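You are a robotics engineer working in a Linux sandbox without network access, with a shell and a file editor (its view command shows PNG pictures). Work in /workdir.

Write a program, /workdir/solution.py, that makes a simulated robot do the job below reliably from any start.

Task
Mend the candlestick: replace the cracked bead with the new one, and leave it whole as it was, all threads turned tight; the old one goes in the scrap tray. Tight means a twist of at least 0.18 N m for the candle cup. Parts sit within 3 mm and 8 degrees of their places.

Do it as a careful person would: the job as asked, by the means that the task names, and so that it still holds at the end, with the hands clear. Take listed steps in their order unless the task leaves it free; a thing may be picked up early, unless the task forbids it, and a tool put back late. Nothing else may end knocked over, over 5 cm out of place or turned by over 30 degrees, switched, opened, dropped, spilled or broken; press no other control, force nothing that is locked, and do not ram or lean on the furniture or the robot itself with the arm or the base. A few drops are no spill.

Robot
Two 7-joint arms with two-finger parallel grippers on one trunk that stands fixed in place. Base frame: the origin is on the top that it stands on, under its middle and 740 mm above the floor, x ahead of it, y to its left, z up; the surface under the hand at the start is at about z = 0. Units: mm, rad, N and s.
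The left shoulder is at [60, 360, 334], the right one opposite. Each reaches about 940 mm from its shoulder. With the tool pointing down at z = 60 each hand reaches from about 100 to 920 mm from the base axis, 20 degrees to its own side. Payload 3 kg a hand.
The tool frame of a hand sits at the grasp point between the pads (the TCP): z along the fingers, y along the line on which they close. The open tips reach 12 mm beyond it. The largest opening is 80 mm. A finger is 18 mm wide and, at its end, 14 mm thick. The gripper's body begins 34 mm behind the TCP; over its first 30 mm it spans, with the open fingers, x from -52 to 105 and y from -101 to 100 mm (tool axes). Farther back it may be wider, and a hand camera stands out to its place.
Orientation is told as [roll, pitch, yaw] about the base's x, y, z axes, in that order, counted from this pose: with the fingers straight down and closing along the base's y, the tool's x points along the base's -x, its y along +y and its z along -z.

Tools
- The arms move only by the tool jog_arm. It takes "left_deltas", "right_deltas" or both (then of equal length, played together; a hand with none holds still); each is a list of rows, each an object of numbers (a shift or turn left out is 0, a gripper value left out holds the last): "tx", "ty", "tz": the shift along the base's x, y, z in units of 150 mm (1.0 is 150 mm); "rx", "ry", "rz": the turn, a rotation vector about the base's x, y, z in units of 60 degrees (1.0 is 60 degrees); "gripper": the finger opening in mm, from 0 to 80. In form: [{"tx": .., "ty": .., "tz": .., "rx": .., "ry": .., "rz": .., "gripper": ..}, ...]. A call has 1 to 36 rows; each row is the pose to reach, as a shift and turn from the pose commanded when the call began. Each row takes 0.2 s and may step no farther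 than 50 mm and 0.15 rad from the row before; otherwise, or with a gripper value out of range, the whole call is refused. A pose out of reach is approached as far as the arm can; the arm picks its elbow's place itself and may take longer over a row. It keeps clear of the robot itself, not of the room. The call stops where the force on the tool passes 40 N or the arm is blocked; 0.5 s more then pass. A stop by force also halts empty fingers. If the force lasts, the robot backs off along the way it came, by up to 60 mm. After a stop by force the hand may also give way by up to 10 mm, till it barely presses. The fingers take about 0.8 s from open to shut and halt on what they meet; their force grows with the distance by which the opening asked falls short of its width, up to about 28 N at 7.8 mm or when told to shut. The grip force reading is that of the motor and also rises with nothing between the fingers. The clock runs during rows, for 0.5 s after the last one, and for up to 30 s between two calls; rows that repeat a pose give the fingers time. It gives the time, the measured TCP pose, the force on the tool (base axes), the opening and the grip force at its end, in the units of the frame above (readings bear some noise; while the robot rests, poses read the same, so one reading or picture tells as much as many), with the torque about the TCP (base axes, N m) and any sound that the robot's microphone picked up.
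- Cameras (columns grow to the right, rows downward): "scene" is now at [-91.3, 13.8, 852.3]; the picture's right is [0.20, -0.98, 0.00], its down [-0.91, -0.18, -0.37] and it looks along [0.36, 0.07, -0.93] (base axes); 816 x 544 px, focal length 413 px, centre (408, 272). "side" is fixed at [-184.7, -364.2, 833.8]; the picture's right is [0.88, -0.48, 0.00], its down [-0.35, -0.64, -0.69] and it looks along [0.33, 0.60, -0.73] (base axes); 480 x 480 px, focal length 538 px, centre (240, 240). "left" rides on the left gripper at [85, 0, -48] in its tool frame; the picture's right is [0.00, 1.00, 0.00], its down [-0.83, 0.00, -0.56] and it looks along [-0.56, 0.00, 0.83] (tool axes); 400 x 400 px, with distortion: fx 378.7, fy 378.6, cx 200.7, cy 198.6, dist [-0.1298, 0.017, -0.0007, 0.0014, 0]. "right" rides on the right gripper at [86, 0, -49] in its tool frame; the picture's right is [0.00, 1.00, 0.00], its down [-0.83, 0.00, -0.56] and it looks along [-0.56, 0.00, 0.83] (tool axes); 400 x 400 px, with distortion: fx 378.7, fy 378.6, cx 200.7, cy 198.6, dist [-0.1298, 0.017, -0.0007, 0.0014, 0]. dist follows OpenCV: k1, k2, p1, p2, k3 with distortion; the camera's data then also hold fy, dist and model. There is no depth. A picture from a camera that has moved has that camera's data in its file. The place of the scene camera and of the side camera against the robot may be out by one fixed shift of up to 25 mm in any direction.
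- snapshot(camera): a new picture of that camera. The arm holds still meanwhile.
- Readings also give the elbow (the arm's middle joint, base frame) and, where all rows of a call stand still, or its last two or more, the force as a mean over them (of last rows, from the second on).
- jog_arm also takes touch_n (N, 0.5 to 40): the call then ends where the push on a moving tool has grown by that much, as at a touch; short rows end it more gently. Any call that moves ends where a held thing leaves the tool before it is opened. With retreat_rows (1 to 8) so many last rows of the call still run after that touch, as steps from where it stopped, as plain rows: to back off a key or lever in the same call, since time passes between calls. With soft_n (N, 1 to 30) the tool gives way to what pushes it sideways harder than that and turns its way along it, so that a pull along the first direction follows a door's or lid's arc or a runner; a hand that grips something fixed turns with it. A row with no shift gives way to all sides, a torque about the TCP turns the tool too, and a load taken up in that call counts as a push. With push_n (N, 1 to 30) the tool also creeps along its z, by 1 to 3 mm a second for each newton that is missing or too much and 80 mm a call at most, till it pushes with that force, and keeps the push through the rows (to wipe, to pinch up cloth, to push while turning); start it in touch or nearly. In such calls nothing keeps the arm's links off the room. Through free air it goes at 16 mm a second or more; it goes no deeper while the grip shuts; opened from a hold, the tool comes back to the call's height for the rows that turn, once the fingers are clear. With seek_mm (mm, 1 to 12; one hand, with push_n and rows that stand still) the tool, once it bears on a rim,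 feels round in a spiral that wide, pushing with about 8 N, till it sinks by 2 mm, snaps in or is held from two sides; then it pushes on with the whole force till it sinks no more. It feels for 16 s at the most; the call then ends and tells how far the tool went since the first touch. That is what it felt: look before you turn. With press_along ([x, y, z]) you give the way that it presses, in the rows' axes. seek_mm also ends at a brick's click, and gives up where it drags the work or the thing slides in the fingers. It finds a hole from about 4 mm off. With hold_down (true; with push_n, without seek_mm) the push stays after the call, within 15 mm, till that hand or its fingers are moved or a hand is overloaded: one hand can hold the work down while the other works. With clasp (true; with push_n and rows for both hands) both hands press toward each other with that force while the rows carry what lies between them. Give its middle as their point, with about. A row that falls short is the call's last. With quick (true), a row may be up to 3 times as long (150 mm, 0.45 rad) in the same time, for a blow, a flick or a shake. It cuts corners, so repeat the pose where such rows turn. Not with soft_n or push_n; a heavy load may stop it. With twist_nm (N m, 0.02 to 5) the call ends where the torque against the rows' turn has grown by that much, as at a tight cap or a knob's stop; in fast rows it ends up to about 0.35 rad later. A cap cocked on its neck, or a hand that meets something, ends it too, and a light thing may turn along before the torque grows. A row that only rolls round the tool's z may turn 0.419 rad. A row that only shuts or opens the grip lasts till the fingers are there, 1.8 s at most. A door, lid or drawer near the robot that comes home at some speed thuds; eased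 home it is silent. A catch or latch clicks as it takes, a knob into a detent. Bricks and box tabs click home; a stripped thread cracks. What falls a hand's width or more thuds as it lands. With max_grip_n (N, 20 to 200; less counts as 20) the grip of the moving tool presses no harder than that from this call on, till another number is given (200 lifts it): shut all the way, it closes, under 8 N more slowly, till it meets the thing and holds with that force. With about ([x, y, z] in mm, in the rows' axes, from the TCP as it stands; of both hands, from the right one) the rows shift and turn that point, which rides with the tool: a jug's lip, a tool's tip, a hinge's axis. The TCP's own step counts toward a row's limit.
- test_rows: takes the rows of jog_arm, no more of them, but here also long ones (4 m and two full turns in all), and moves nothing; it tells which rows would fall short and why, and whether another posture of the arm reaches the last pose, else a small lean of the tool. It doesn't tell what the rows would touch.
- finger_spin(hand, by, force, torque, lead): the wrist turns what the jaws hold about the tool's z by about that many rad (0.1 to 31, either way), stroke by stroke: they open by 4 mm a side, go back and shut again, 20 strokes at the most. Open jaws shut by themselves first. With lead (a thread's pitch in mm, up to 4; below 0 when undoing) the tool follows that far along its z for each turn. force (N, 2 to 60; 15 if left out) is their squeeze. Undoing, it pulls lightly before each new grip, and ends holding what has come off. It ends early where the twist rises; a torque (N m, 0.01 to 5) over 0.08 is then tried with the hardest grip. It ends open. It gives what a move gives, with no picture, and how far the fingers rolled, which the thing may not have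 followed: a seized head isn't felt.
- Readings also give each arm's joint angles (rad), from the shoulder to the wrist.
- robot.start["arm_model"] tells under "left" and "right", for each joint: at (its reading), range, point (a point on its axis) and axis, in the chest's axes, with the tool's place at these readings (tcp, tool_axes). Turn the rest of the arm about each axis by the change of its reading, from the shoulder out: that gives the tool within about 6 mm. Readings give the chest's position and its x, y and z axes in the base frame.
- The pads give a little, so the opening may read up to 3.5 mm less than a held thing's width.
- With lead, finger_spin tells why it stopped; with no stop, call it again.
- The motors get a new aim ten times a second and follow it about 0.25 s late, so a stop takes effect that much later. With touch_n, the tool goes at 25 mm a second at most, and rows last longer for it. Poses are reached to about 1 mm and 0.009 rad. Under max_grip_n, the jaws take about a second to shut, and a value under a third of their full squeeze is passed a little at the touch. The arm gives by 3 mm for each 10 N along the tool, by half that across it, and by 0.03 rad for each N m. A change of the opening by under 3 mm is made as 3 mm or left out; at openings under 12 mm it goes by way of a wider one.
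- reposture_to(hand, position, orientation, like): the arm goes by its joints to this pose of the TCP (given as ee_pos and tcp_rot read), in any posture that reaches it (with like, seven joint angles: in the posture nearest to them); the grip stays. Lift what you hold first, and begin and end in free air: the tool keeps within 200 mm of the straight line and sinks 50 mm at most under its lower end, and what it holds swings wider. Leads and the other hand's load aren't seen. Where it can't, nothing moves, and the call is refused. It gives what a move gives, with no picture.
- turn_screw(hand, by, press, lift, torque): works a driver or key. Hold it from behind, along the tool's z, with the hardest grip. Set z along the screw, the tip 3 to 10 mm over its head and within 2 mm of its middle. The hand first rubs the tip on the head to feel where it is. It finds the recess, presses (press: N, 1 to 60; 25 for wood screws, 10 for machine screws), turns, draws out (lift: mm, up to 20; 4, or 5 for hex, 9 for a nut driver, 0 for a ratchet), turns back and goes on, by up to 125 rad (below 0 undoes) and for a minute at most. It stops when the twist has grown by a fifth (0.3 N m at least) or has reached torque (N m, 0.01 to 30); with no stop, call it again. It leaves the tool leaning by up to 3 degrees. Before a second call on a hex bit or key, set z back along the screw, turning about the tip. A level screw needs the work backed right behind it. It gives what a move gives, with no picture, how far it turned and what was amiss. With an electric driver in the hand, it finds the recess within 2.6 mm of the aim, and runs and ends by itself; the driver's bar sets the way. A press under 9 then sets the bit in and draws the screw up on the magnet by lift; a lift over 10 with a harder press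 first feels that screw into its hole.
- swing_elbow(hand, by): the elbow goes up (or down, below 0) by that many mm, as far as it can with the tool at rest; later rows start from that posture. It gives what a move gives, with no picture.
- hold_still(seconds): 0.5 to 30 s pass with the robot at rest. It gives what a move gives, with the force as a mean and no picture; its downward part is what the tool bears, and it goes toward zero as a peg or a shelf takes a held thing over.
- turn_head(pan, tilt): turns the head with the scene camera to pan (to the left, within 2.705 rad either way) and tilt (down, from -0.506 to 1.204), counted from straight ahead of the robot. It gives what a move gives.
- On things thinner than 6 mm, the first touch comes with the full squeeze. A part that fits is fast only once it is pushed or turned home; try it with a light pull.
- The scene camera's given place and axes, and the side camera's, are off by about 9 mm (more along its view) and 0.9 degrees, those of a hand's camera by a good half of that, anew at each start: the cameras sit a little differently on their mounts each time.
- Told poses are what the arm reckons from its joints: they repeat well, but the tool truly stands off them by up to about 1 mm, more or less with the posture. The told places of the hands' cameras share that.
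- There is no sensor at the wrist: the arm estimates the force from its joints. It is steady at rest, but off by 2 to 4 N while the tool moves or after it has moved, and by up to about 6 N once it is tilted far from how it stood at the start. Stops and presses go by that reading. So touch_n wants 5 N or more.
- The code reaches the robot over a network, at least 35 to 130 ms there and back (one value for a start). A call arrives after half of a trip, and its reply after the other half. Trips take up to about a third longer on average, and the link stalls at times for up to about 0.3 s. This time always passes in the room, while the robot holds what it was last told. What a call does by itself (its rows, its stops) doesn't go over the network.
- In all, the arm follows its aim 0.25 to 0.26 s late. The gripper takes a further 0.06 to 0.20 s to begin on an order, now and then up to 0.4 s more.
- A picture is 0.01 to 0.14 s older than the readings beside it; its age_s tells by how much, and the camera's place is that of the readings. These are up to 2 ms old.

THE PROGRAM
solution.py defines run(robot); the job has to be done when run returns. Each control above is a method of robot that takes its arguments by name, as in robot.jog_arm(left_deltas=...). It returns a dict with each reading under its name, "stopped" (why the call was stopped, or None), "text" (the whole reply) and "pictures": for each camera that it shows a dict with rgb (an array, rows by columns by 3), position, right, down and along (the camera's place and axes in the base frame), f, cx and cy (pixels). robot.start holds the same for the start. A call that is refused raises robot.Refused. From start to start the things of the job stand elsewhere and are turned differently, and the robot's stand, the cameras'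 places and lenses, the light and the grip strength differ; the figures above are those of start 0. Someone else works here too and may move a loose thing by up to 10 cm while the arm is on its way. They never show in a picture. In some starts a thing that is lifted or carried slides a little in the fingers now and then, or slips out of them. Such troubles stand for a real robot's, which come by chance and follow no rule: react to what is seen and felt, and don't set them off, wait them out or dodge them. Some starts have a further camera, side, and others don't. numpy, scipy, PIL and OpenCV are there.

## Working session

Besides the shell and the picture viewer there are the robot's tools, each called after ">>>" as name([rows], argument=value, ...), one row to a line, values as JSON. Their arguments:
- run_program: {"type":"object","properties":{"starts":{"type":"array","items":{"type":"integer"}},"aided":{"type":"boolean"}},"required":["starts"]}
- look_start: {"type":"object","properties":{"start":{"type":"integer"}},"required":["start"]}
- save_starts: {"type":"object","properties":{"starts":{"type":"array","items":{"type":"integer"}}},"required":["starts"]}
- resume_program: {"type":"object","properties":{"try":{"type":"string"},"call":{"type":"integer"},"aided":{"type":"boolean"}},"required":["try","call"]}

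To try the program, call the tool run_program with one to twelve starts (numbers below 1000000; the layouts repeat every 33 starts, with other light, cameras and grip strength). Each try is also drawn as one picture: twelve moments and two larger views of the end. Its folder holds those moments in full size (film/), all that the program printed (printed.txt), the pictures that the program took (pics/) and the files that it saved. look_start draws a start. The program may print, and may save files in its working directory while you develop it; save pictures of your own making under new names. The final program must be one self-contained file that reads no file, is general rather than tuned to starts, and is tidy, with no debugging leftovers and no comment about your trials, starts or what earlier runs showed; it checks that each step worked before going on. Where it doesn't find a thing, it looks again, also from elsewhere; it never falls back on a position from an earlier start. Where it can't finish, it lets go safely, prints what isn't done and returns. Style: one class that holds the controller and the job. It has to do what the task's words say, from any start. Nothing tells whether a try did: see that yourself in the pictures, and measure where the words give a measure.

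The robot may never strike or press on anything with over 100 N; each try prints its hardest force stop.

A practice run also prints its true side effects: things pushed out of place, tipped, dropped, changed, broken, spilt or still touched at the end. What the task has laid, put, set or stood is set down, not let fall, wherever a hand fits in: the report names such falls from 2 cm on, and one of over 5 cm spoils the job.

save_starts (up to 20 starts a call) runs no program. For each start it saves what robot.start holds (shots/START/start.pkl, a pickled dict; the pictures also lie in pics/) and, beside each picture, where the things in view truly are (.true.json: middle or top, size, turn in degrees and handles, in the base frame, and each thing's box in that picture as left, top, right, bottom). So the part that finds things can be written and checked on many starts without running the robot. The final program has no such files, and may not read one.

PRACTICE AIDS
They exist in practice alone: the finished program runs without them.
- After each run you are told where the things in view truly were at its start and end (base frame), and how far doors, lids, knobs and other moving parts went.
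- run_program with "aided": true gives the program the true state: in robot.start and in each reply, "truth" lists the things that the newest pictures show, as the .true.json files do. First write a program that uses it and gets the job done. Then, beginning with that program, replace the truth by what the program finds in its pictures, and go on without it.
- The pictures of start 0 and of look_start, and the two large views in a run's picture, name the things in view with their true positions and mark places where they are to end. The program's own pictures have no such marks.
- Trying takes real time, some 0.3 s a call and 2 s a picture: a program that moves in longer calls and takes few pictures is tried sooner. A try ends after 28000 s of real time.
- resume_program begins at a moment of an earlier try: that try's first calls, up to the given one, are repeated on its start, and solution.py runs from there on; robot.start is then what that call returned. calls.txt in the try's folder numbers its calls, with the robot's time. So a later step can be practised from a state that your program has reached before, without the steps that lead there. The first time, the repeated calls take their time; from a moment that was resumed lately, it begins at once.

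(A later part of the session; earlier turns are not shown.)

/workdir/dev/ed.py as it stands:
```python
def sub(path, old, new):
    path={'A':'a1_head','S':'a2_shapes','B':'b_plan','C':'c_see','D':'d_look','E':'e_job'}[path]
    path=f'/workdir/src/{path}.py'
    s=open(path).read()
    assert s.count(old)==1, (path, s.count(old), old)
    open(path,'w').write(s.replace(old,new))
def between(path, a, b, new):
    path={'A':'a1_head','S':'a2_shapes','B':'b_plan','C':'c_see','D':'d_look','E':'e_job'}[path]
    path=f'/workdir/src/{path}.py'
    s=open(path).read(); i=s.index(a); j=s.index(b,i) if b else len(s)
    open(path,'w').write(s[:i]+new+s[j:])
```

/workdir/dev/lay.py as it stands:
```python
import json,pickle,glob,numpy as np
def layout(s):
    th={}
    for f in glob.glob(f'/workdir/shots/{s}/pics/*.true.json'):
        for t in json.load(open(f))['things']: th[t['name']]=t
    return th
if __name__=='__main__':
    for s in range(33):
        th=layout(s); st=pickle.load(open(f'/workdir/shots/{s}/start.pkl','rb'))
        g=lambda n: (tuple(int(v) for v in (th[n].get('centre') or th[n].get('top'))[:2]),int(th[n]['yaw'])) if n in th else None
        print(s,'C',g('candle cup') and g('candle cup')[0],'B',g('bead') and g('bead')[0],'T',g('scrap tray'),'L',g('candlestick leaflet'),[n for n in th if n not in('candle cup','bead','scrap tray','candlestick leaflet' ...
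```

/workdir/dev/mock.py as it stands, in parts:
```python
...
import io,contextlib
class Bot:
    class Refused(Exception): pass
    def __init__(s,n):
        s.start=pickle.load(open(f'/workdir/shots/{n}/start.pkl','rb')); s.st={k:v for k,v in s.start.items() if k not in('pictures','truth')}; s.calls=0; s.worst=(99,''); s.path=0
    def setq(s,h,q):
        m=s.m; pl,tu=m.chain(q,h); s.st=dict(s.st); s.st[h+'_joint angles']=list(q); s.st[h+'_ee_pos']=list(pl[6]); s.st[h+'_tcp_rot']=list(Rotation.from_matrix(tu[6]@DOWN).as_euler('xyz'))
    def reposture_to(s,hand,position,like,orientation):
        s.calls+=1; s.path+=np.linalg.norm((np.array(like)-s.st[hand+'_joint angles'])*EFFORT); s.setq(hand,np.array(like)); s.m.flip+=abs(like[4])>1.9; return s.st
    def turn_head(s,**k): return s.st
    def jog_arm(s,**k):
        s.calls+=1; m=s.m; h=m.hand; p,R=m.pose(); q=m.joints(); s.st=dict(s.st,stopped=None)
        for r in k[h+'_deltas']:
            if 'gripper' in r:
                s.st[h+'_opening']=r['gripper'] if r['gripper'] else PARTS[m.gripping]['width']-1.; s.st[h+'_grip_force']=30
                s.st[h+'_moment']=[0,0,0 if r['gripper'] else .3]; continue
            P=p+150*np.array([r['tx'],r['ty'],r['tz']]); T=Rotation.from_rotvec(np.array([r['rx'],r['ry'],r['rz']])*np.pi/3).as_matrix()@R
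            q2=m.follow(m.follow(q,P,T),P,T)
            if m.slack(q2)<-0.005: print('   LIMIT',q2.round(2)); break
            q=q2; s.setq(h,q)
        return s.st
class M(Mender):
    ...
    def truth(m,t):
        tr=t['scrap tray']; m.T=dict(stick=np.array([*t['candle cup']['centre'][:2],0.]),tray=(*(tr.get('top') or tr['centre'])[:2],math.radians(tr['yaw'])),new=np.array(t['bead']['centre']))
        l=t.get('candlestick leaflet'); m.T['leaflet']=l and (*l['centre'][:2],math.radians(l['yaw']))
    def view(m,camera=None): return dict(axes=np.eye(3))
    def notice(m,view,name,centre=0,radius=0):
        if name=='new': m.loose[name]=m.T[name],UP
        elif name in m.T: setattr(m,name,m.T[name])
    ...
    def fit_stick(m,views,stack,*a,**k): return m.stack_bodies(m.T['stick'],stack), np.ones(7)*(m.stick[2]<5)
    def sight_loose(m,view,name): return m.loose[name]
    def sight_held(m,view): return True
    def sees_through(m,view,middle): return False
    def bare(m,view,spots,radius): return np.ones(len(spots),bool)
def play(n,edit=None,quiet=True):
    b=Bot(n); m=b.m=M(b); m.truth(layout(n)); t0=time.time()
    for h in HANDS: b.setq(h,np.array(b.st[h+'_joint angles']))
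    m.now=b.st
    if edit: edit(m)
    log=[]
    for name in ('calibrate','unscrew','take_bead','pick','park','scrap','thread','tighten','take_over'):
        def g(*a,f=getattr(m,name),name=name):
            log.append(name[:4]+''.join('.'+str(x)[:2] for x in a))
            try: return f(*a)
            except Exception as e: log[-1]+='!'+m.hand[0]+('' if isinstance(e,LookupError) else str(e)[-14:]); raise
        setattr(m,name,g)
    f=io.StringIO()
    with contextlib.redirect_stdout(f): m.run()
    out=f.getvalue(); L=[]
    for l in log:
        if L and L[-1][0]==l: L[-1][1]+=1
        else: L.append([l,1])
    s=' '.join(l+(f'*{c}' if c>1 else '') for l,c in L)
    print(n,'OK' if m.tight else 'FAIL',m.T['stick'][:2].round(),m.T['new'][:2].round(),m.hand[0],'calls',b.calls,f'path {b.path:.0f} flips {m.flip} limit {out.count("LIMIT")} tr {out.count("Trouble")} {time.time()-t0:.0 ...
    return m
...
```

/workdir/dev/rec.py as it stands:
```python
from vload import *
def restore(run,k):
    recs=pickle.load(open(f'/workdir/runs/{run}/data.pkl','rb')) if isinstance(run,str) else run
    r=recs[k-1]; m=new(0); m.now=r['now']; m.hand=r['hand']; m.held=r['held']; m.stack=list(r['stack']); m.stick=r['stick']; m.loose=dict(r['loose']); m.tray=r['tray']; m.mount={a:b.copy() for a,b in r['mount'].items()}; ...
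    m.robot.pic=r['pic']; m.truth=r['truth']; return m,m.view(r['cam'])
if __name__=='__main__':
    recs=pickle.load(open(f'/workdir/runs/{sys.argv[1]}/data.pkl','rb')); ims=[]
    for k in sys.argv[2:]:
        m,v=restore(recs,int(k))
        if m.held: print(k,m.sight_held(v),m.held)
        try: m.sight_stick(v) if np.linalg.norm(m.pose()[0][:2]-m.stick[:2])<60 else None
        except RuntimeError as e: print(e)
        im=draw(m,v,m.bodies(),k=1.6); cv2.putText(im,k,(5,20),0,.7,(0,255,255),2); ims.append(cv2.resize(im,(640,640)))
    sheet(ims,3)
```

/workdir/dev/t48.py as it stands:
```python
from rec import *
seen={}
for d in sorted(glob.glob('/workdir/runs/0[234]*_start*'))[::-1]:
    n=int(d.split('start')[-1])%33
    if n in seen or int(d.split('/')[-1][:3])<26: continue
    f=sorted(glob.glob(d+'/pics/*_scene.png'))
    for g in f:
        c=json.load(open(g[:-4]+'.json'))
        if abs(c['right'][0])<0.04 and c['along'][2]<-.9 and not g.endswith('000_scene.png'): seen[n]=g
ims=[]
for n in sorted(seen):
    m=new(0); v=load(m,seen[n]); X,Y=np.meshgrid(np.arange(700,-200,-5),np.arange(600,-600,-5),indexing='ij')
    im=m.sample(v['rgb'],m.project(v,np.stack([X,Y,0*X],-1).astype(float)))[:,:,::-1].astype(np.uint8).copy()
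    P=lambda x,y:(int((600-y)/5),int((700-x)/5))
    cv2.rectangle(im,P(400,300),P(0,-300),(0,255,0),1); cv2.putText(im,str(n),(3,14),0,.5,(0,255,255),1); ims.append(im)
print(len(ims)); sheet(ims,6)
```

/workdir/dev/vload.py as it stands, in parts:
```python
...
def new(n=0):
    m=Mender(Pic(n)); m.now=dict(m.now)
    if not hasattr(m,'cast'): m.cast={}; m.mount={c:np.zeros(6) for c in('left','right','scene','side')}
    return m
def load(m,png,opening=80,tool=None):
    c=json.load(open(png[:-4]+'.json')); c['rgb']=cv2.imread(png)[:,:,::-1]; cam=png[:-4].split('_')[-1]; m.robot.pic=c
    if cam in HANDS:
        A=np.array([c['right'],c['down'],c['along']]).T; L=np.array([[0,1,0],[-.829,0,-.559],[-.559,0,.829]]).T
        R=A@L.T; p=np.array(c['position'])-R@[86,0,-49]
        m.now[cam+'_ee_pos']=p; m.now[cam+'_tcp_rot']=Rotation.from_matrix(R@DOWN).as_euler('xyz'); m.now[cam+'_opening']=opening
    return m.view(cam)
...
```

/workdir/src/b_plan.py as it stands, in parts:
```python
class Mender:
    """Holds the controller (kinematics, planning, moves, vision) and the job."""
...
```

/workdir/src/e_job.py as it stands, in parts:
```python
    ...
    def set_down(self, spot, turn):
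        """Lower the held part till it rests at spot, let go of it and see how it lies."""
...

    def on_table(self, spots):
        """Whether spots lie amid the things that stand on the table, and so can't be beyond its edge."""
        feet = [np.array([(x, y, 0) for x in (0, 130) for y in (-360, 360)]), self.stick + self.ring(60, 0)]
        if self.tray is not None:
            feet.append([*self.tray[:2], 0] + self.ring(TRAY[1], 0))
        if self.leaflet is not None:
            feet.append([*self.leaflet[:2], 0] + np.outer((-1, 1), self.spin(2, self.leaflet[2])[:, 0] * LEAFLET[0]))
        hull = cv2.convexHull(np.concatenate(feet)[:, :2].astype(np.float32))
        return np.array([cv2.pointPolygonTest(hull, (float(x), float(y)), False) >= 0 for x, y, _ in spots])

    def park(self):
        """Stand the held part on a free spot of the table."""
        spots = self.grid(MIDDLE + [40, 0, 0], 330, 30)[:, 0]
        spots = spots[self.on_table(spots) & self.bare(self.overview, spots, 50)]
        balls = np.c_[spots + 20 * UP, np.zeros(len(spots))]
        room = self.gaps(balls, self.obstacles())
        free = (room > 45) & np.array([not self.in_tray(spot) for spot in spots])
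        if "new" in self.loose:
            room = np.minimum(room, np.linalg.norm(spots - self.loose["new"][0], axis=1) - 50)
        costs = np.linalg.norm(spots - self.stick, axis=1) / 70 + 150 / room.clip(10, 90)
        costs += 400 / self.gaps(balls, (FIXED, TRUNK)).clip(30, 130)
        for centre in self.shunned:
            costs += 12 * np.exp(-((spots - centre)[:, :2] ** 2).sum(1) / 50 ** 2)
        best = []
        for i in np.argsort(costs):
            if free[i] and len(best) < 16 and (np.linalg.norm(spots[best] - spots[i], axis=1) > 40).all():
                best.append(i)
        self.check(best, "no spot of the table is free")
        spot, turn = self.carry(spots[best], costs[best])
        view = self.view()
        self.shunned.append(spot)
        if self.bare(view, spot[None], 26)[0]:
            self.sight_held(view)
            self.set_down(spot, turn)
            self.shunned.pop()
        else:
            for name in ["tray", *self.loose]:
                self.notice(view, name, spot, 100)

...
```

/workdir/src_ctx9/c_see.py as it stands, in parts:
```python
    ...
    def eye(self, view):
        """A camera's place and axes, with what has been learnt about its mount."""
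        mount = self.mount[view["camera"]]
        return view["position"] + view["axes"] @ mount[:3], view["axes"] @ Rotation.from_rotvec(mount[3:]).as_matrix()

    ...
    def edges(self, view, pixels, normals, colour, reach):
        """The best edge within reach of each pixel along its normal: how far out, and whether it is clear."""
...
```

View /workdir/view/m.png

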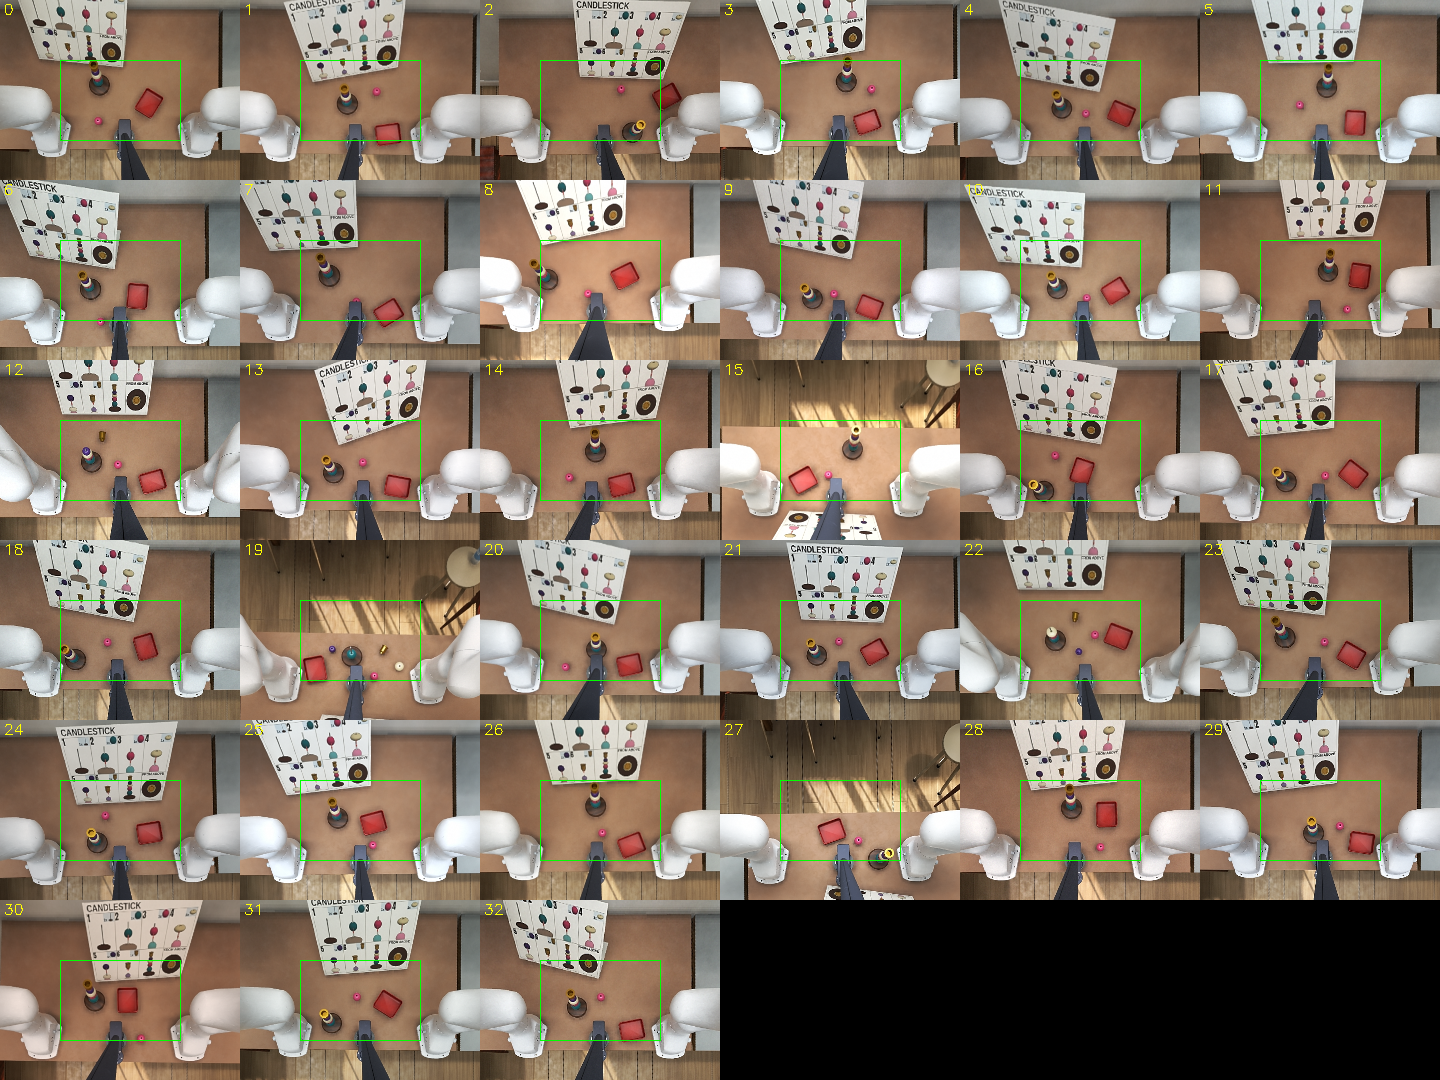

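```bash
cd /workdir; cat >> dev/mock.py <<'E'
E
cd dev; python3 - <<'E'
s=open('mock.py').read()
s=s.replace("    def view(m,camera=None): return dict(axes=np.eye(3))","""    def view(m,camera=None):
        if camera!='scene': return dict(axes=np.eye(3))
        return load(new(0),SCENES[m.n%33])""")
s=s.replace("return np.ones(len(spots),bool)","return Mender.bare(m,view,spots,radius) if 'rgb' in view else np.ones(len(spots),bool)")
s=s.replace("m.truth(layout(n)); t0","m.truth(layout(n)); m.n=n; t0")
s=s.replace("class Bot:","SCENES=pickle.load(open('/workdir/dev/scenes.pkl','rb'))\nclass Bot:")
s=s.replace("{time.time()-t0:.0f}s'","{time.time()-t0:.0f}s parks {log.count(\"park\")} {[tuple(int(v) for v in p[:2]) for p in m.spots]}'")
s=s.replace("    def sight_loose(m,view,name): return m.loose[name]","    def sight_loose(m,view,name): return m.loose[name]\n    def set_down(m,spot,turn): m.spots.append(spot); return super().set_down(spot,turn)")
s=s.replace("m.n=n;","m.n=n; m.spots=[];")
open('mock.py','w').write(s)
s=open('t48.py').read(); s=s[:s.index('ims=[]')]+"pickle.dump(seen,open('/workdir/dev/scenes.pkl','wb'))"; exec(s)
E
OMP_NUM_THREADS=1 timeout 570 python3 mock.py | cut -c1-200
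```

```text
0 OK [265. 124.] [ 84. 128.] r calls 285 path 56 flips 0 limit 0 tr 0 18s parks 3 [(240, 0), (330, -90), (150, 30), (172, -121)] 
1 OK [189.  42.] [247. -98.] r calls 283 path 48 flips 0 limit 0 tr 0 19s parks 3 [(180, 150), (240, -210), (150, -120), (43, -156)] 
2 OK [  53. -144.] [268. -89.] l calls 285 path 55 flips 0 limit 0 tr 0 16s parks 3 [(180, -150), (180, 60), (150, -60), (230, -318)] 
3 OK [264. -37.] [ 222. -159.] l calls 272 path 43 flips 0 limit 0 tr 0 18s parks 3 [(360, -210), (210, 150), (270, -270), (61, -137)] 
4 OK [184. 111.] [155.  -8.] r calls 298 path 67 flips 0 limit 0 tr 0 15s parks 3 [(240, 270), (270, -180), (0, -180), (154, -183)] 
5 OK [277. -24.] [185. 107.] l calls 275 path 44 flips 2 limit 0 tr 0 17s parks 3 [(240, -150), (330, -150), (300, 210), (102, -164)] 
6 OK [177. 141.] [18. 92.] r calls 302 path 71 flips 4 limit 0 tr 0 17s parks 3 [(210, 30), (300, -90), (240, -180), (139, -86)] 
7 OK [215. 126.] [90. -3.] r calls 297 path 54 flips 0 limit 0 tr 0 20s parks 4 [(240, 0), (210, -120), (330, -90), (40, -154), (270, -180)] 
8 OK [164. 241.] [91. 43.] r calls 464 path 42 flips 0 limit 0 tr 0 14s parks 3 [(240, 120), (150, 120), (210, 30), (179, -139)] 
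9 OK [100. 134.] [124.  26.] r calls 284 path 55 flips 0 limit 0 tr 0 15s parks 3 [(240, 150), (210, -120), (210, 270), (58, -150)] 
10 OK [156. 127.] [108. -20.] r calls 296 path 64 flips 0 limit 0 tr 0 19s parks 3 [(210, -30), (300, -90), (60, 90), (144, -161)] 
11 OK [237. -67.] [  45. -158.] l calls 277 path 43 flips 3 limit 0 tr 0 19s parks 3 [(300, 60), (180, 60), (210, 180), (211, -224)] 
12 OK [169. 142.] [153.  13.] r calls 282 path 48 flips 0 limit 0 tr 0 16s parks 3 [(270, 90), (240, -90), (240, -210), (71, -157)] 
13 OK [130. 146.] [181.   3.] r calls 281 path 49 flips 0 limit 0 tr 0 14s parks 3 [(240, 210), (210, -150), (180, -90), (67, -167)] 
14 OK [238. -16.] [111. 109.] l calls 273 path 44 flips 0 limit 0 tr 0 18s parks 3 [(210, -150), (300, -120), (240, 180), (74, -141)] 
15 OK [240. -79.] [109.  39.] l calls 279 path 43 flips 0 limit 0 tr 0 16s parks 3 [(120, -150), (240, 60), (210, -180), (85, 163)] 
16 OK [ 50. 183.] [222. 125.] r calls 334 path 67 flips 0 limit 0 tr 0 16s parks 3 [(270, 240), (180, -150), (270, -210), (145, -6)] 
17 OK [100. 157.] [129. -31.] r calls 284 path 52 flips 0 limit 0 tr 0 15s parks 3 [(210, 90), (270, -30), (300, -150), (137, -166)] 
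18 OK [ 91. 205.] [175.  48.] r calls 490 path 63 flips 0 limit 0 tr 1 15s parks 3 [(210, 180), (210, 300), (270, -210), (155, -139)] take.le cali!l take.ri cali unsc*20 park take.sm park take.fl park
19 OK [138.  25.] [ 39. -87.] r calls 357 path 79 flips 23 limit 0 tr 0 19s parks 7 [(150, -180), (0, -180), (90, -150), (70, 202), (60, -120), (60, 90), (0, -150), (90, -90)] 
20 OK [122.   3.] [ 34. 154.] r calls 287 path 58 flips 0 limit 0 tr 0 16s parks 3 [(180, 120), (270, -180), (180, 240), (45, -161)] 
21 OK [127. 133.] [195.  21.] r calls 288 path 59 flips 0 limit 0 tr 0 12s parks 3 [(240, 270), (240, -90), (270, -270), (144, -157)] 
22 OK [204. 142.] [231. -48.] r calls 284 path 47 flips 0 limit 0 tr 0 15s parks 3 [(270, 60), (330, -30), (90, -150), (225, -161)] 
23 OK [194. 147.] [166. -47.] r calls 297 path 70 flips 0 limit 0 tr 0 17s parks 3 [(240, 270), (270, -150), (210, -210), (101, -177)] 
24 OK [109. 109.] [239.  66.] r calls 292 path 62 flips 1 limit 0 tr 0 10s parks 3 [(210, 180), (240, -60), (150, 0), (152, -147)] 
25 OK [226. 109.] [ 89. -62.] r calls 276 path 44 flips 0 limit 0 tr 0 12s parks 3 [(270, 240), (360, -150), (240, -210), (199, -67)] 
26 OK [266.   6.] [133. -25.] r calls 275 path 41 flips 2 limit 0 tr 0 13s parks 3 [(180, 120), (300, 120), (240, -180), (74, -167)] 
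27 OK [  18. -173.] [108. -75.] l calls 295 path 58 flips 0 limit 0 tr 0 10s parks 3 [(150, -180), (180, -90), (120, 180), (157, 52)] 
28 OK [257.  18.] [  67. -121.] r calls 272 path 40 flips 0 limit 0 tr 0 12s parks 3 [(210, 150), (150, 30), (90, 150), (226, -152)] 
29 OK [127.  44.] [160. -84.] r calls 278 path 45 flips 0 limit 0 tr 0 12s parks 3 [(210, 150), (270, -150), (270, -30), (80, -191)] 
30 OK [195. 108.] [  11. -120.] r calls 290 path 60 flips 5 limit 0 tr 0 11s parks 3 [(240, 240), (180, -150), (30, 180), (197, -53)] 
31 OK [ 79. 165.] [210.  39.] r calls 303 path 67 flips 0 limit 0 tr 0 13s parks 3 [(210, 180), (240, -240), (300, -270), (176, -115)] 
32 OK [164. 113.] [212.  -8.] r calls 284 path 58 flips 0 limit 0 tr 0 11s parks 3 [(270, 240), (210, -150), (300, -90), (46, -164)] 
```

```bash
cd /workdir; python3 - <<'E'
import sys; sys.path.insert(0,'dev')
from ed import *
between('E','    def on_table(self, spots):','    def park(self):','''    def on_table(self, spots):
        """Whether spots lie between the arms and no farther out than what stands on the table, so within its edges."""
        farthest = max(thing[0] for thing in (self.stick, self.tray, self.leaflet) if thing is not None)
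        return (spots[:, 0] >= 0) & (spots[:, 0] < max(farthest + 50, 130)) & (abs(spots[:, 1]) <= 330)

''')
sub('E','len(best) < 16','len(best) < 24')
E
cd dev; OMP_NUM_THREADS=1 timeout 570 python3 mock.py | cut -c1-200
```

```text
1 OK [189.  42.] [247. -98.] r calls 286 path 53 flips 0 limit 0 tr 0 19s parks 3 [(180, 150), (240, -210), (270, -330), (43, -156)] 
0 OK [265. 124.] [ 84. 128.] r calls 289 path 54 flips 0 limit 0 tr 0 19s parks 3 [(240, 0), (330, -90), (330, -210), (172, -121)] 
2 OK [  53. -144.] [268. -89.] l calls 285 path 55 flips 0 limit 0 tr 0 15s parks 3 [(180, -150), (180, 60), (150, -60), (230, -318)] 
3 OK [264. -37.] [ 222. -159.] l calls 279 path 46 flips 0 limit 0 tr 0 17s parks 3 [(360, -210), (210, 150), (270, -330), (61, -137)] 
4 OK [184. 111.] [155.  -8.] r calls 301 path 70 flips 0 limit 0 tr 0 18s parks 3 [(240, 270), (330, -210), (270, -300), (154, -183)] 
5 OK [277. -24.] [185. 107.] l calls 275 path 44 flips 2 limit 0 tr 0 17s parks 3 [(240, -150), (330, -150), (300, 210), (102, -164)] 
6 OK [177. 141.] [18. 92.] r calls 302 path 71 flips 4 limit 0 tr 0 20s parks 3 [(210, 30), (300, -90), (270, -180), (139, -86)] 
7 OK [215. 126.] [90. -3.] r calls 298 path 54 flips 0 limit 0 tr 0 21s parks 4 [(240, 0), (210, -120), (330, -90), (40, -154), (270, -210)] 
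8 OK [164. 241.] [91. 43.] r calls 464 path 42 flips 0 limit 0 tr 0 14s parks 3 [(240, 120), (150, 120), (210, 30), (179, -139)] 
9 OK [100. 134.] [124.  26.] r calls 284 path 55 flips 0 limit 0 tr 0 15s parks 3 [(240, 150), (210, -120), (210, 270), (58, -150)] 
10 OK [156. 127.] [108. -20.] r calls 298 path 65 flips 0 limit 0 tr 0 18s parks 3 [(210, -30), (300, -90), (360, -180), (144, -161)] 
11 OK [237. -67.] [  45. -158.] l calls 277 path 43 flips 3 limit 0 tr 0 19s parks 3 [(300, 60), (180, 60), (210, 180), (211, -224)] 
12 OK [169. 142.] [153.  13.] r calls 282 path 48 flips 0 limit 0 tr 0 16s parks 3 [(270, 90), (240, -90), (240, -210), (71, -157)] 
13 OK [130. 146.] [181.   3.] r calls 281 path 49 flips 0 limit 0 tr 0 14s parks 3 [(240, 210), (210, -150), (180, -90), (67, -167)] 
14 OK [238. -16.] [111. 109.] l calls 276 path 50 flips 0 limit 0 tr 0 17s parks 3 [(210, -150), (300, -120), (330, 210), (74, -141)] 
15 OK [240. -79.] [109.  39.] l calls 276 path 42 flips 0 limit 0 tr 0 16s parks 3 [(270, 60), (270, -210), (270, 180), (85, 163)] 
16 OK [ 50. 183.] [222. 125.] r calls 333 path 69 flips 0 limit 0 tr 0 13s parks 3 [(270, 240), (180, -150), (330, -210), (145, -6)] 
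17 OK [100. 157.] [129. -31.] r calls 284 path 52 flips 0 limit 0 tr 0 13s parks 3 [(210, 90), (270, -30), (300, -150), (137, -166)] 
19 OK [138.  25.] [ 39. -87.] r calls 276 path 45 flips 0 limit 0 tr 0 10s parks 3 [(180, 210), (180, -180), (90, -150), (70, 202)] 
18 OK [ 91. 205.] [175.  48.] r calls 489 path 64 flips 0 limit 0 tr 1 11s parks 3 [(210, 180), (210, 300), (330, -210), (155, -139)] take.le cali!l take.ri cali unsc*20 park take.sm park take.fl park
21 OK [127. 133.] [195.  21.] r calls 294 path 63 flips 0 limit 0 tr 0 11s parks 3 [(270, 300), (240, -90), (300, -330), (144, -157)] 
20 OK [122.   3.] [ 34. 154.] r calls 295 path 63 flips 0 limit 0 tr 0 14s parks 3 [(180, 120), (300, -210), (270, -300), (45, -161)] 
22 OK [204. 142.] [231. -48.] r calls 285 path 48 flips 0 limit 0 tr 0 13s parks 3 [(270, 60), (330, -30), (360, -210), (225, -161)] 
23 OK [194. 147.] [166. -47.] r calls 297 path 67 flips 0 limit 0 tr 0 16s parks 3 [(240, 270), (330, -150), (240, -180), (101, -177)] 
24 OK [109. 109.] [239.  66.] r calls 295 path 69 flips 0 limit 0 tr 0 14s parks 3 [(210, 180), (240, -60), (300, -330), (152, -147)] 
25 OK [226. 109.] [ 89. -62.] r calls 276 path 44 flips 0 limit 0 tr 0 13s parks 3 [(270, 240), (360, -150), (240, -210), (199, -67)] 
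27 OK [  18. -173.] [108. -75.] l calls 293 path 56 flips 0 limit 0 tr 0 15s parks 3 [(180, -180), (180, -90), (180, 180), (157, 52)] 
26 OK [266.   6.] [133. -25.] r calls 275 path 41 flips 2 limit 0 tr 0 18s parks 3 [(180, 120), (300, 120), (240, -180), (74, -167)] 
28 OK [257.  18.] [  67. -121.] r calls 272 path 40 flips 0 limit 0 tr 0 15s parks 3 [(210, 150), (150, 30), (90, 150), (226, -152)] 
29 OK [127.  44.] [160. -84.] r calls 278 path 46 flips 0 limit 0 tr 0 18s parks 3 [(210, 150), (240, -180), (270, -30), (80, -191)] 
30 OK [195. 108.] [  11. -120.] r calls 285 path 53 flips 8 limit 0 tr 0 15s parks 3 [(270, 240), (420, 210), (420, 300), (197, -53)] 
31 OK [ 79. 165.] [210.  39.] r calls 296 path 62 flips 0 limit 0 tr 0 17s parks 3 [(210, 180), (210, 300), (270, -330), (176, -115)] 
32 OK [164. 113.] [212.  -8.] r calls 284 path 58 flips 0 limit 0 tr 0 17s parks 3 [(270, 240), (210, -150), (330, -120), (46, -164)] 
```

```bash
cd /workdir; awk 'length>120{print FILENAME": "FNR}' src/*.py; cat src/*.py dev/log.py > solution.py; cat > dev/steps.sh <<'E'
#!/bin/bash
for d in runs/$1_start*; do echo -n "${d#*start}: "; grep -E "^\[[0-9]+\] t=|^Trouble" $d/log.txt | awk '/^Trouble/{printf "!! "; next}{printf "%s%s ", substr($4,1,4), ($5=="()"?"":substr($5,2,2))}' | sed -E 's/surv stan stan stan //; s/(unsc )+/U /g; s/(tigh )+/T /g'; echo; done
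E
chmod +x dev/steps.sh
```

```text
(no output)
```

>>> run_program(starts=[144,145,146,147,148,149,150,151,152,153,159,162], aided=true)

```text
start 144: the program ran to its end; ended at 567 s after 337 calls; force stops 0; side effects: none; picture: runs/044_start144/film.png
truly, at the start (base frame, mm): candlestick foot middle [169.0, 142.0, 81.0], turned -45.0 degrees; large bead middle [169.0, 142.0, 51.0], turned -45.0 degrees; bead middle [153.0, 13.0, 18.0], turned -72.0 degrees; flat bead middle [169.0, 142.0, 117.0], turned -45.0 degrees; small bead middle [169.0, 142.0, 140.0], turned -45.0 degrees; candle cup middle [169.0, 142.0, 173.0], turned -45.0 degrees; cracked bead middle [169.0, 142.0, 90.0], turned -45.0 degrees; scrap tray top [71.0, -157.0, 4.0], turned -74.0 degrees; candlestick leaflet middle [439.0, 68.0, 133.0], turned -84.0 degrees
truly, at the end (base frame, mm): candlestick foot middle [171.0, 147.0, 81.0], turned -52.0 degrees; large bead middle [171.0, 147.0, 51.0], turned -52.0 degrees; bead middle [170.0, 147.0, 90.0], turned -81.0 degrees; flat bead middle [170.0, 147.0, 117.0], turned -38.0 degrees; small bead middle [170.0, 147.0, 140.0], turned 1.0 degrees; candle cup middle [171.0, 147.0, 173.0], turned -99.0 degrees; cracked bead middle [71.0, -157.0, 22.0], turned 16.0 degrees; scrap tray top [71.0, -157.0, 4.0], turned -74.0 degrees
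1 The candlestick is mended.

start 145: the program ran to its end; ended at 568 s after 338 calls; force stops 0; side effects: none; picture: runs/044_start145/film.png
truly, at the start (base frame, mm): candlestick foot middle [130.0, 146.0, 81.0], turned -75.0 degrees; large bead middle [130.0, 146.0, 51.0], turned -75.0 degrees; bead middle [181.0, 3.0, 18.0], turned 179.0 degrees; flat bead middle [130.0, 146.0, 117.0], turned -75.0 degrees; small bead middle [130.0, 146.0, 140.0], turned -75.0 degrees; candle cup middle [130.0, 146.0, 173.0], turned -75.0 degrees; cracked bead middle [130.0, 146.0, 90.0], turned -75.0 degrees; scrap tray top [67.0, -167.0, 4.0], turned -99.0 degrees; candlestick leaflet middle [432.0, -40.0, 133.0], turned -70.0 degrees
truly, at the end (base frame, mm): candlestick foot middle [132.0, 150.0, 81.0], turned -86.0 degrees; large bead middle [132.0, 150.0, 51.0], turned -86.0 degrees; bead middle [131.0, 150.0, 90.0], turned 76.0 degrees; flat bead middle [131.0, 150.0, 117.0], turned -86.0 degrees; small bead middle [131.0, 150.0, 140.0], turned -146.0 degrees; candle cup middle [132.0, 150.0, 173.0], turned 79.0 degrees; cracked bead middle [64.0, -167.0, 22.0], turned -29.0 degrees; scrap tray top [67.0, -167.0, 4.0], turned -99.0 degrees
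1 The candlestick is mended.

start 146: the program ran to its end; ended at 540 s after 342 calls; force stops 0; side effects: none; picture: runs/044_start146/film.png
truly, at the start (base frame, mm): candlestick foot middle [238.0, -16.0, 81.0], turned -75.0 degrees; large bead middle [238.0, -16.0, 51.0], turned -75.0 degrees; bead middle [111.0, 109.0, 18.0], turned -142.0 degrees; flat bead middle [238.0, -16.0, 117.0], turned -75.0 degrees; small bead middle [238.0, -16.0, 140.0], turned -75.0 degrees; candle cup middle [238.0, -16.0, 173.0], turned -75.0 degrees; cracked bead middle [238.0, -16.0, 90.0], turned -75.0 degrees; scrap tray top [74.0, -141.0, 4.0], turned 104.0 degrees; candlestick leaflet middle [474.0, -90.0, 133.0], turned -83.0 degrees
truly, at the end (base frame, mm): candlestick foot middle [242.0, -11.0, 81.0], turned -93.0 degrees; large bead middle [242.0, -11.0, 51.0], turned -93.0 degrees; bead middle [242.0, -11.0, 90.0], turned -86.0 degrees; flat bead middle [242.0, -10.0, 117.0], turned -78.0 degrees; small bead middle [242.0, -10.0, 140.0], turned -75.0 degrees; candle cup middle [242.0, -11.0, 173.0], turned -37.0 degrees; cracked bead middle [72.0, -142.0, 22.0], turned -163.0 degrees; scrap tray top [74.0, -141.0, 4.0], turned 104.0 degrees
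1 The candlestick is mended.

start 147: the program ran to its end; ended at 532 s after 329 calls; force stops 0; side effects: none; picture: runs/044_start147/film.png
truly, at the start (base frame, mm): candlestick foot middle [240.0, -79.0, 81.0], turned 134.0 degrees; large bead middle [240.0, -79.0, 51.0], turned 134.0 degrees; bead middle [109.0, 39.0, 18.0], turned -77.0 degrees; flat bead middle [240.0, -79.0, 117.0], turned 134.0 degrees; small bead middle [240.0, -79.0, 140.0], turned 134.0 degrees; candle cup middle [240.0, -79.0, 173.0], turned 134.0 degrees; cracked bead middle [240.0, -79.0, 90.0], turned 134.0 degrees; scrap tray top [85.0, 163.0, 4.0], turned 119.0 degrees
truly, at the end (base frame, mm): candlestick foot middle [245.0, -82.0, 81.0], turned 128.0 degrees; large bead middle [245.0, -82.0, 51.0], turned 128.0 degrees; bead middle [244.0, -82.0, 90.0], turned -39.0 degrees; flat bead middle [245.0, -82.0, 117.0], turned 100.0 degrees; small bead middle [244.0, -82.0, 140.0], turned -174.0 degrees; candle cup middle [245.0, -82.0, 173.0], turned -82.0 degrees; cracked bead middle [84.0, 160.0, 22.0], turned 105.0 degrees; scrap tray top [85.0, 163.0, 4.0], turned 119.0 degrees
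1 The candlestick is mended.

start 148: the program ran to its end; ended at 617 s after 395 calls; force stops 0; side effects: none; picture: runs/044_start148/film.png
truly, at the start (base frame, mm): candlestick foot middle [50.0, 183.0, 81.0], turned -75.0 degrees; large bead middle [50.0, 183.0, 51.0], turned -75.0 degrees; bead middle [222.0, 125.0, 18.0], turned -70.0 degrees; flat bead middle [50.0, 183.0, 117.0], turned -75.0 degrees; small bead middle [50.0, 183.0, 140.0], turned -75.0 degrees; candle cup middle [50.0, 183.0, 173.0], turned -75.0 degrees; cracked bead middle [50.0, 183.0, 90.0], turned -75.0 degrees; scrap tray top [145.0, -6.0, 4.0], turned -19.0 degrees; candlestick leaflet middle [413.0, 91.0, 133.0], turned -100.0 degrees
truly, at the end (base frame, mm): candlestick foot middle [46.0, 187.0, 81.0], turned -85.0 degrees; large bead middle [46.0, 187.0, 51.0], turned -85.0 degrees; bead middle [46.0, 187.0, 90.0], turned 70.0 degrees; flat bead middle [46.0, 187.0, 117.0], turned -94.0 degrees; small bead middle [46.0, 187.0, 140.0], turned -98.0 degrees; candle cup middle [46.0, 187.0, 173.0], turned -42.0 degrees; cracked bead middle [144.0, -10.0, 22.0], turned 30.0 degrees; scrap tray top [145.0, -6.0, 4.0], turned -19.0 degrees
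1 The candlestick is mended.

start 149: the program ran to its end; ended at 669 s after 386 calls; force stops 0; side effects: none; picture: runs/044_start149/film.png
truly, at the start (base frame, mm): candlestick foot middle [100.0, 157.0, 81.0], turned -99.0 degrees; large bead middle [100.0, 157.0, 51.0], turned -99.0 degrees; bead middle [129.0, -31.0, 18.0], turned 69.0 degrees; flat bead middle [100.0, 157.0, 117.0], turned -99.0 degrees; small bead middle [100.0, 157.0, 140.0], turned -99.0 degrees; candle cup middle [100.0, 157.0, 173.0], turned -99.0 degrees; cracked bead middle [100.0, 157.0, 90.0], turned -99.0 degrees; scrap tray top [137.0, -166.0, 4.0], turned -128.0 degrees; candlestick leaflet middle [436.0, 148.0, 133.0], turned -84.0 degrees
truly, at the end (base frame, mm): candlestick foot middle [97.0, 160.0, 81.0], turned -104.0 degrees; large bead middle [97.0, 160.0, 51.0], turned -104.0 degrees; bead middle [97.0, 161.0, 90.0], turned -13.0 degrees; flat bead middle [97.0, 161.0, 117.0], turned -89.0 degrees; small bead middle [97.0, 161.0, 140.0], turned -105.0 degrees; candle cup middle [97.0, 160.0, 173.0], turned -44.0 degrees; cracked bead middle [136.0, -167.0, 22.0], turned -96.0 degrees; scrap tray top [137.0, -166.0, 4.0], turned -128.0 degrees
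1 Trouble: the arm was stopped on its way: stopped (right hand): the held thing left the too
1 The candlestick is mended.

start 150: the program ran to its end; ended at 837 s after 573 calls; force stops 0; side effects: none; picture: runs/044_start150/film.png
truly, at the start (base frame, mm): candlestick foot middle [91.0, 205.0, 81.0], turned -102.0 degrees; large bead middle [91.0, 205.0, 51.0], turned -102.0 degrees; bead middle [175.0, 48.0, 18.0], turned -65.0 degrees; flat bead middle [91.0, 205.0, 117.0], turned -102.0 degrees; small bead middle [91.0, 205.0, 140.0], turned -102.0 degrees; candle cup middle [91.0, 205.0, 173.0], turned -102.0 degrees; cracked bead middle [91.0, 205.0, 90.0], turned -102.0 degrees; scrap tray top [155.0, -139.0, 4.0], turned -163.0 degrees; candlestick leaflet middle [413.0, 108.0, 133.0], turned -100.0 degrees
truly, at the end (base frame, mm): candlestick foot middle [92.0, 211.0, 81.0], turned -107.0 degrees; large bead middle [92.0, 211.0, 51.0], turned -107.0 degrees; bead middle [91.0, 211.0, 90.0], turned 167.0 degrees; flat bead middle [91.0, 212.0, 117.0], turned -122.0 degrees; small bead middle [91.0, 212.0, 140.0], turned -107.0 degrees; candle cup middle [92.0, 211.0, 173.0], turned -127.0 degrees; cracked bead middle [155.0, -141.0, 22.0], turned 36.0 degrees; scrap tray top [155.0, -139.0, 4.0], turned -163.0 degrees
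1 The candlestick is mended.

start 151: the program ran to its end; ended at 528 s after 324 calls; force stops 0; side effects: none; picture: runs/044_start151/film.png
truly, at the start (base frame, mm): candlestick foot middle [138.0, 25.0, 81.0], turned 70.0 degrees; large bead middle [138.0, 25.0, 51.0], turned 70.0 degrees; bead middle [39.0, -87.0, 18.0], turned -162.0 degrees; flat bead middle [138.0, 25.0, 117.0], turned 70.0 degrees; small bead middle [138.0, 25.0, 140.0], turned 70.0 degrees; candle cup middle [138.0, 25.0, 173.0], turned 70.0 degrees; cracked bead middle [138.0, 25.0, 90.0], turned 70.0 degrees; scrap tray top [70.0, 202.0, 4.0], turned -169.0 degrees
truly, at the end (base frame, mm): candlestick foot middle [134.0, 32.0, 81.0], turned 58.0 degrees; large bead middle [134.0, 32.0, 51.0], turned 58.0 degrees; bead middle [134.0, 33.0, 90.0], turned -176.0 degrees; flat bead middle [134.0, 33.0, 117.0], turned 58.0 degrees; small bead middle [134.0, 33.0, 140.0], turned 14.0 degrees; candle cup middle [134.0, 32.0, 173.0], turned 147.0 degrees; cracked bead middle [64.0, 204.0, 22.0], turned -33.0 degrees; scrap tray top [70.0, 202.0, 4.0], turned -169.0 degrees
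1 The candlestick is mended.

start 152: the program ran to its end; ended at 582 s after 350 calls; force stops 0; side effects: none; picture: runs/044_start152/film.png
truly, at the start (base frame, mm): candlestick foot middle [122.0, 3.0, 81.0], turned -85.0 degrees; large bead middle [122.0, 3.0, 51.0], turned -85.0 degrees; bead middle [34.0, 154.0, 18.0], turned -144.0 degrees; flat bead middle [122.0, 3.0, 117.0], turned -85.0 degrees; small bead middle [122.0, 3.0, 140.0], turned -85.0 degrees; candle cup middle [122.0, 3.0, 173.0], turned -85.0 degrees; cracked bead middle [122.0, 3.0, 90.0], turned -85.0 degrees; scrap tray top [45.0, -161.0, 4.0], turned 102.0 degrees; candlestick leaflet middle [391.0, 97.0, 133.0], turned -103.0 degrees
truly, at the end (base frame, mm): candlestick foot middle [123.0, 16.0, 81.0], turned -107.0 degrees; large bead middle [123.0, 16.0, 51.0], turned -107.0 degrees; bead middle [122.0, 16.0, 90.0], turned -106.0 degrees; flat bead middle [122.0, 16.0, 117.0], turned -109.0 degrees; small bead middle [122.0, 16.0, 140.0], turned -115.0 degrees; candle cup middle [123.0, 16.0, 173.0], turned 29.0 degrees; cracked bead middle [43.0, -162.0, 22.0], turned -98.0 degrees; scrap tray top [45.0, -161.0, 4.0], turned 102.0 degrees
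1 The candlestick is mended.

start 153: the program ran to its end; ended at 656 s after 421 calls; force stops 0; side effects: none; picture: runs/044_start153/film.png
truly, at the start (base frame, mm): candlestick foot middle [127.0, 133.0, 81.0], turned -110.0 degrees; large bead middle [127.0, 133.0, 51.0], turned -110.0 degrees; bead middle [195.0, 21.0, 18.0], turned 37.0 degrees; flat bead middle [127.0, 133.0, 117.0], turned -110.0 degrees; small bead middle [127.0, 133.0, 140.0], turned -110.0 degrees; candle cup middle [127.0, 133.0, 173.0], turned -110.0 degrees; cracked bead middle [127.0, 133.0, 90.0], turned -110.0 degrees; scrap tray top [144.0, -157.0, 4.0], turned -61.0 degrees; candlestick leaflet middle [401.0, 0.0, 133.0], turned -92.0 degrees
truly, at the end (base frame, mm): candlestick foot middle [128.0, 140.0, 81.0], turned -120.0 degrees; large bead middle [128.0, 140.0, 51.0], turned -120.0 degrees; bead middle [129.0, 140.0, 90.0], turned -85.0 degrees; flat bead middle [129.0, 140.0, 117.0], turned -105.0 degrees; small bead middle [129.0, 140.0, 140.0], turned 153.0 degrees; candle cup middle [128.0, 140.0, 173.0], turned -90.0 degrees; cracked bead middle [142.0, -159.0, 22.0], turned -92.0 degrees; scrap tray top [144.0, -157.0, 4.0], turned -61.0 degrees
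4 Trouble: the new bead didn't go down the rod.
3 Trouble: the candle cup didn't go down the rod.
1 The candlestick is mended.

start 159: the program ran to its end; ended at 539 s after 341 calls; force stops 0; side effects: none; picture: runs/044_start159/film.png
truly, at the start (base frame, mm): candlestick foot middle [18.0, -173.0, 81.0], turned 92.0 degrees; large bead middle [18.0, -173.0, 51.0], turned 92.0 degrees; bead middle [108.0, -75.0, 18.0], turned -42.0 degrees; flat bead middle [18.0, -173.0, 117.0], turned 92.0 degrees; small bead middle [18.0, -173.0, 140.0], turned 92.0 degrees; candle cup middle [18.0, -173.0, 173.0], turned 92.0 degrees; cracked bead middle [18.0, -173.0, 90.0], turned 92.0 degrees; scrap tray top [157.0, 52.0, 4.0], turned 109.0 degrees
truly, at the end (base frame, mm): candlestick foot middle [18.0, -174.0, 81.0], turned 90.0 degrees; large bead middle [18.0, -174.0, 51.0], turned 90.0 degrees; bead middle [18.0, -174.0, 90.0], turned -47.0 degrees; flat bead middle [18.0, -175.0, 117.0], turned 165.0 degrees; small bead middle [18.0, -175.0, 140.0], turned 108.0 degrees; candle cup middle [18.0, -174.0, 173.0], turned -150.0 degrees; cracked bead middle [156.0, 51.0, 22.0], turned 80.0 degrees; scrap tray top [157.0, 52.0, 4.0], turned 109.0 degrees
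1 The candlestick is mended.

start 162: the program ran to its end; ended at 667 s after 399 calls; force stops 0; side effects: none; picture: runs/044_start162/film.png
truly, at the start (base frame, mm): candlestick foot middle [195.0, 108.0, 81.0], turned -124.0 degrees; large bead middle [195.0, 108.0, 51.0], turned -124.0 degrees; bead middle [11.0, -120.0, 18.0], turned -49.0 degrees; flat bead middle [195.0, 108.0, 117.0], turned -124.0 degrees; small bead middle [195.0, 108.0, 140.0], turned -124.0 degrees; candle cup middle [195.0, 108.0, 173.0], turned -124.0 degrees; cracked bead middle [195.0, 108.0, 90.0], turned -124.0 degrees; scrap tray top [197.0, -53.0, 4.0], turned 2.0 degrees; candlestick leaflet middle [403.0, -97.0, 133.0], turned -86.0 degrees
truly, at the end (base frame, mm): candlestick foot middle [201.0, 110.0, 81.0], turned -132.0 degrees; large bead middle [201.0, 110.0, 51.0], turned -132.0 degrees; bead middle [201.0, 109.0, 90.0], turned 79.0 degrees; flat bead middle [201.0, 109.0, 117.0], turned -131.0 degrees; small bead middle [201.0, 109.0, 140.0], turned -118.0 degrees; candle cup middle [201.0, 110.0, 173.0], turned 56.0 degrees; cracked bead middle [195.0, -51.0, 22.0], turned -59.0 degrees; scrap tray top [197.0, -53.0, 4.0], turned 2.0 degrees
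4 Trouble: the new bead didn't go down the rod.
1 The candlestick is mended.
```

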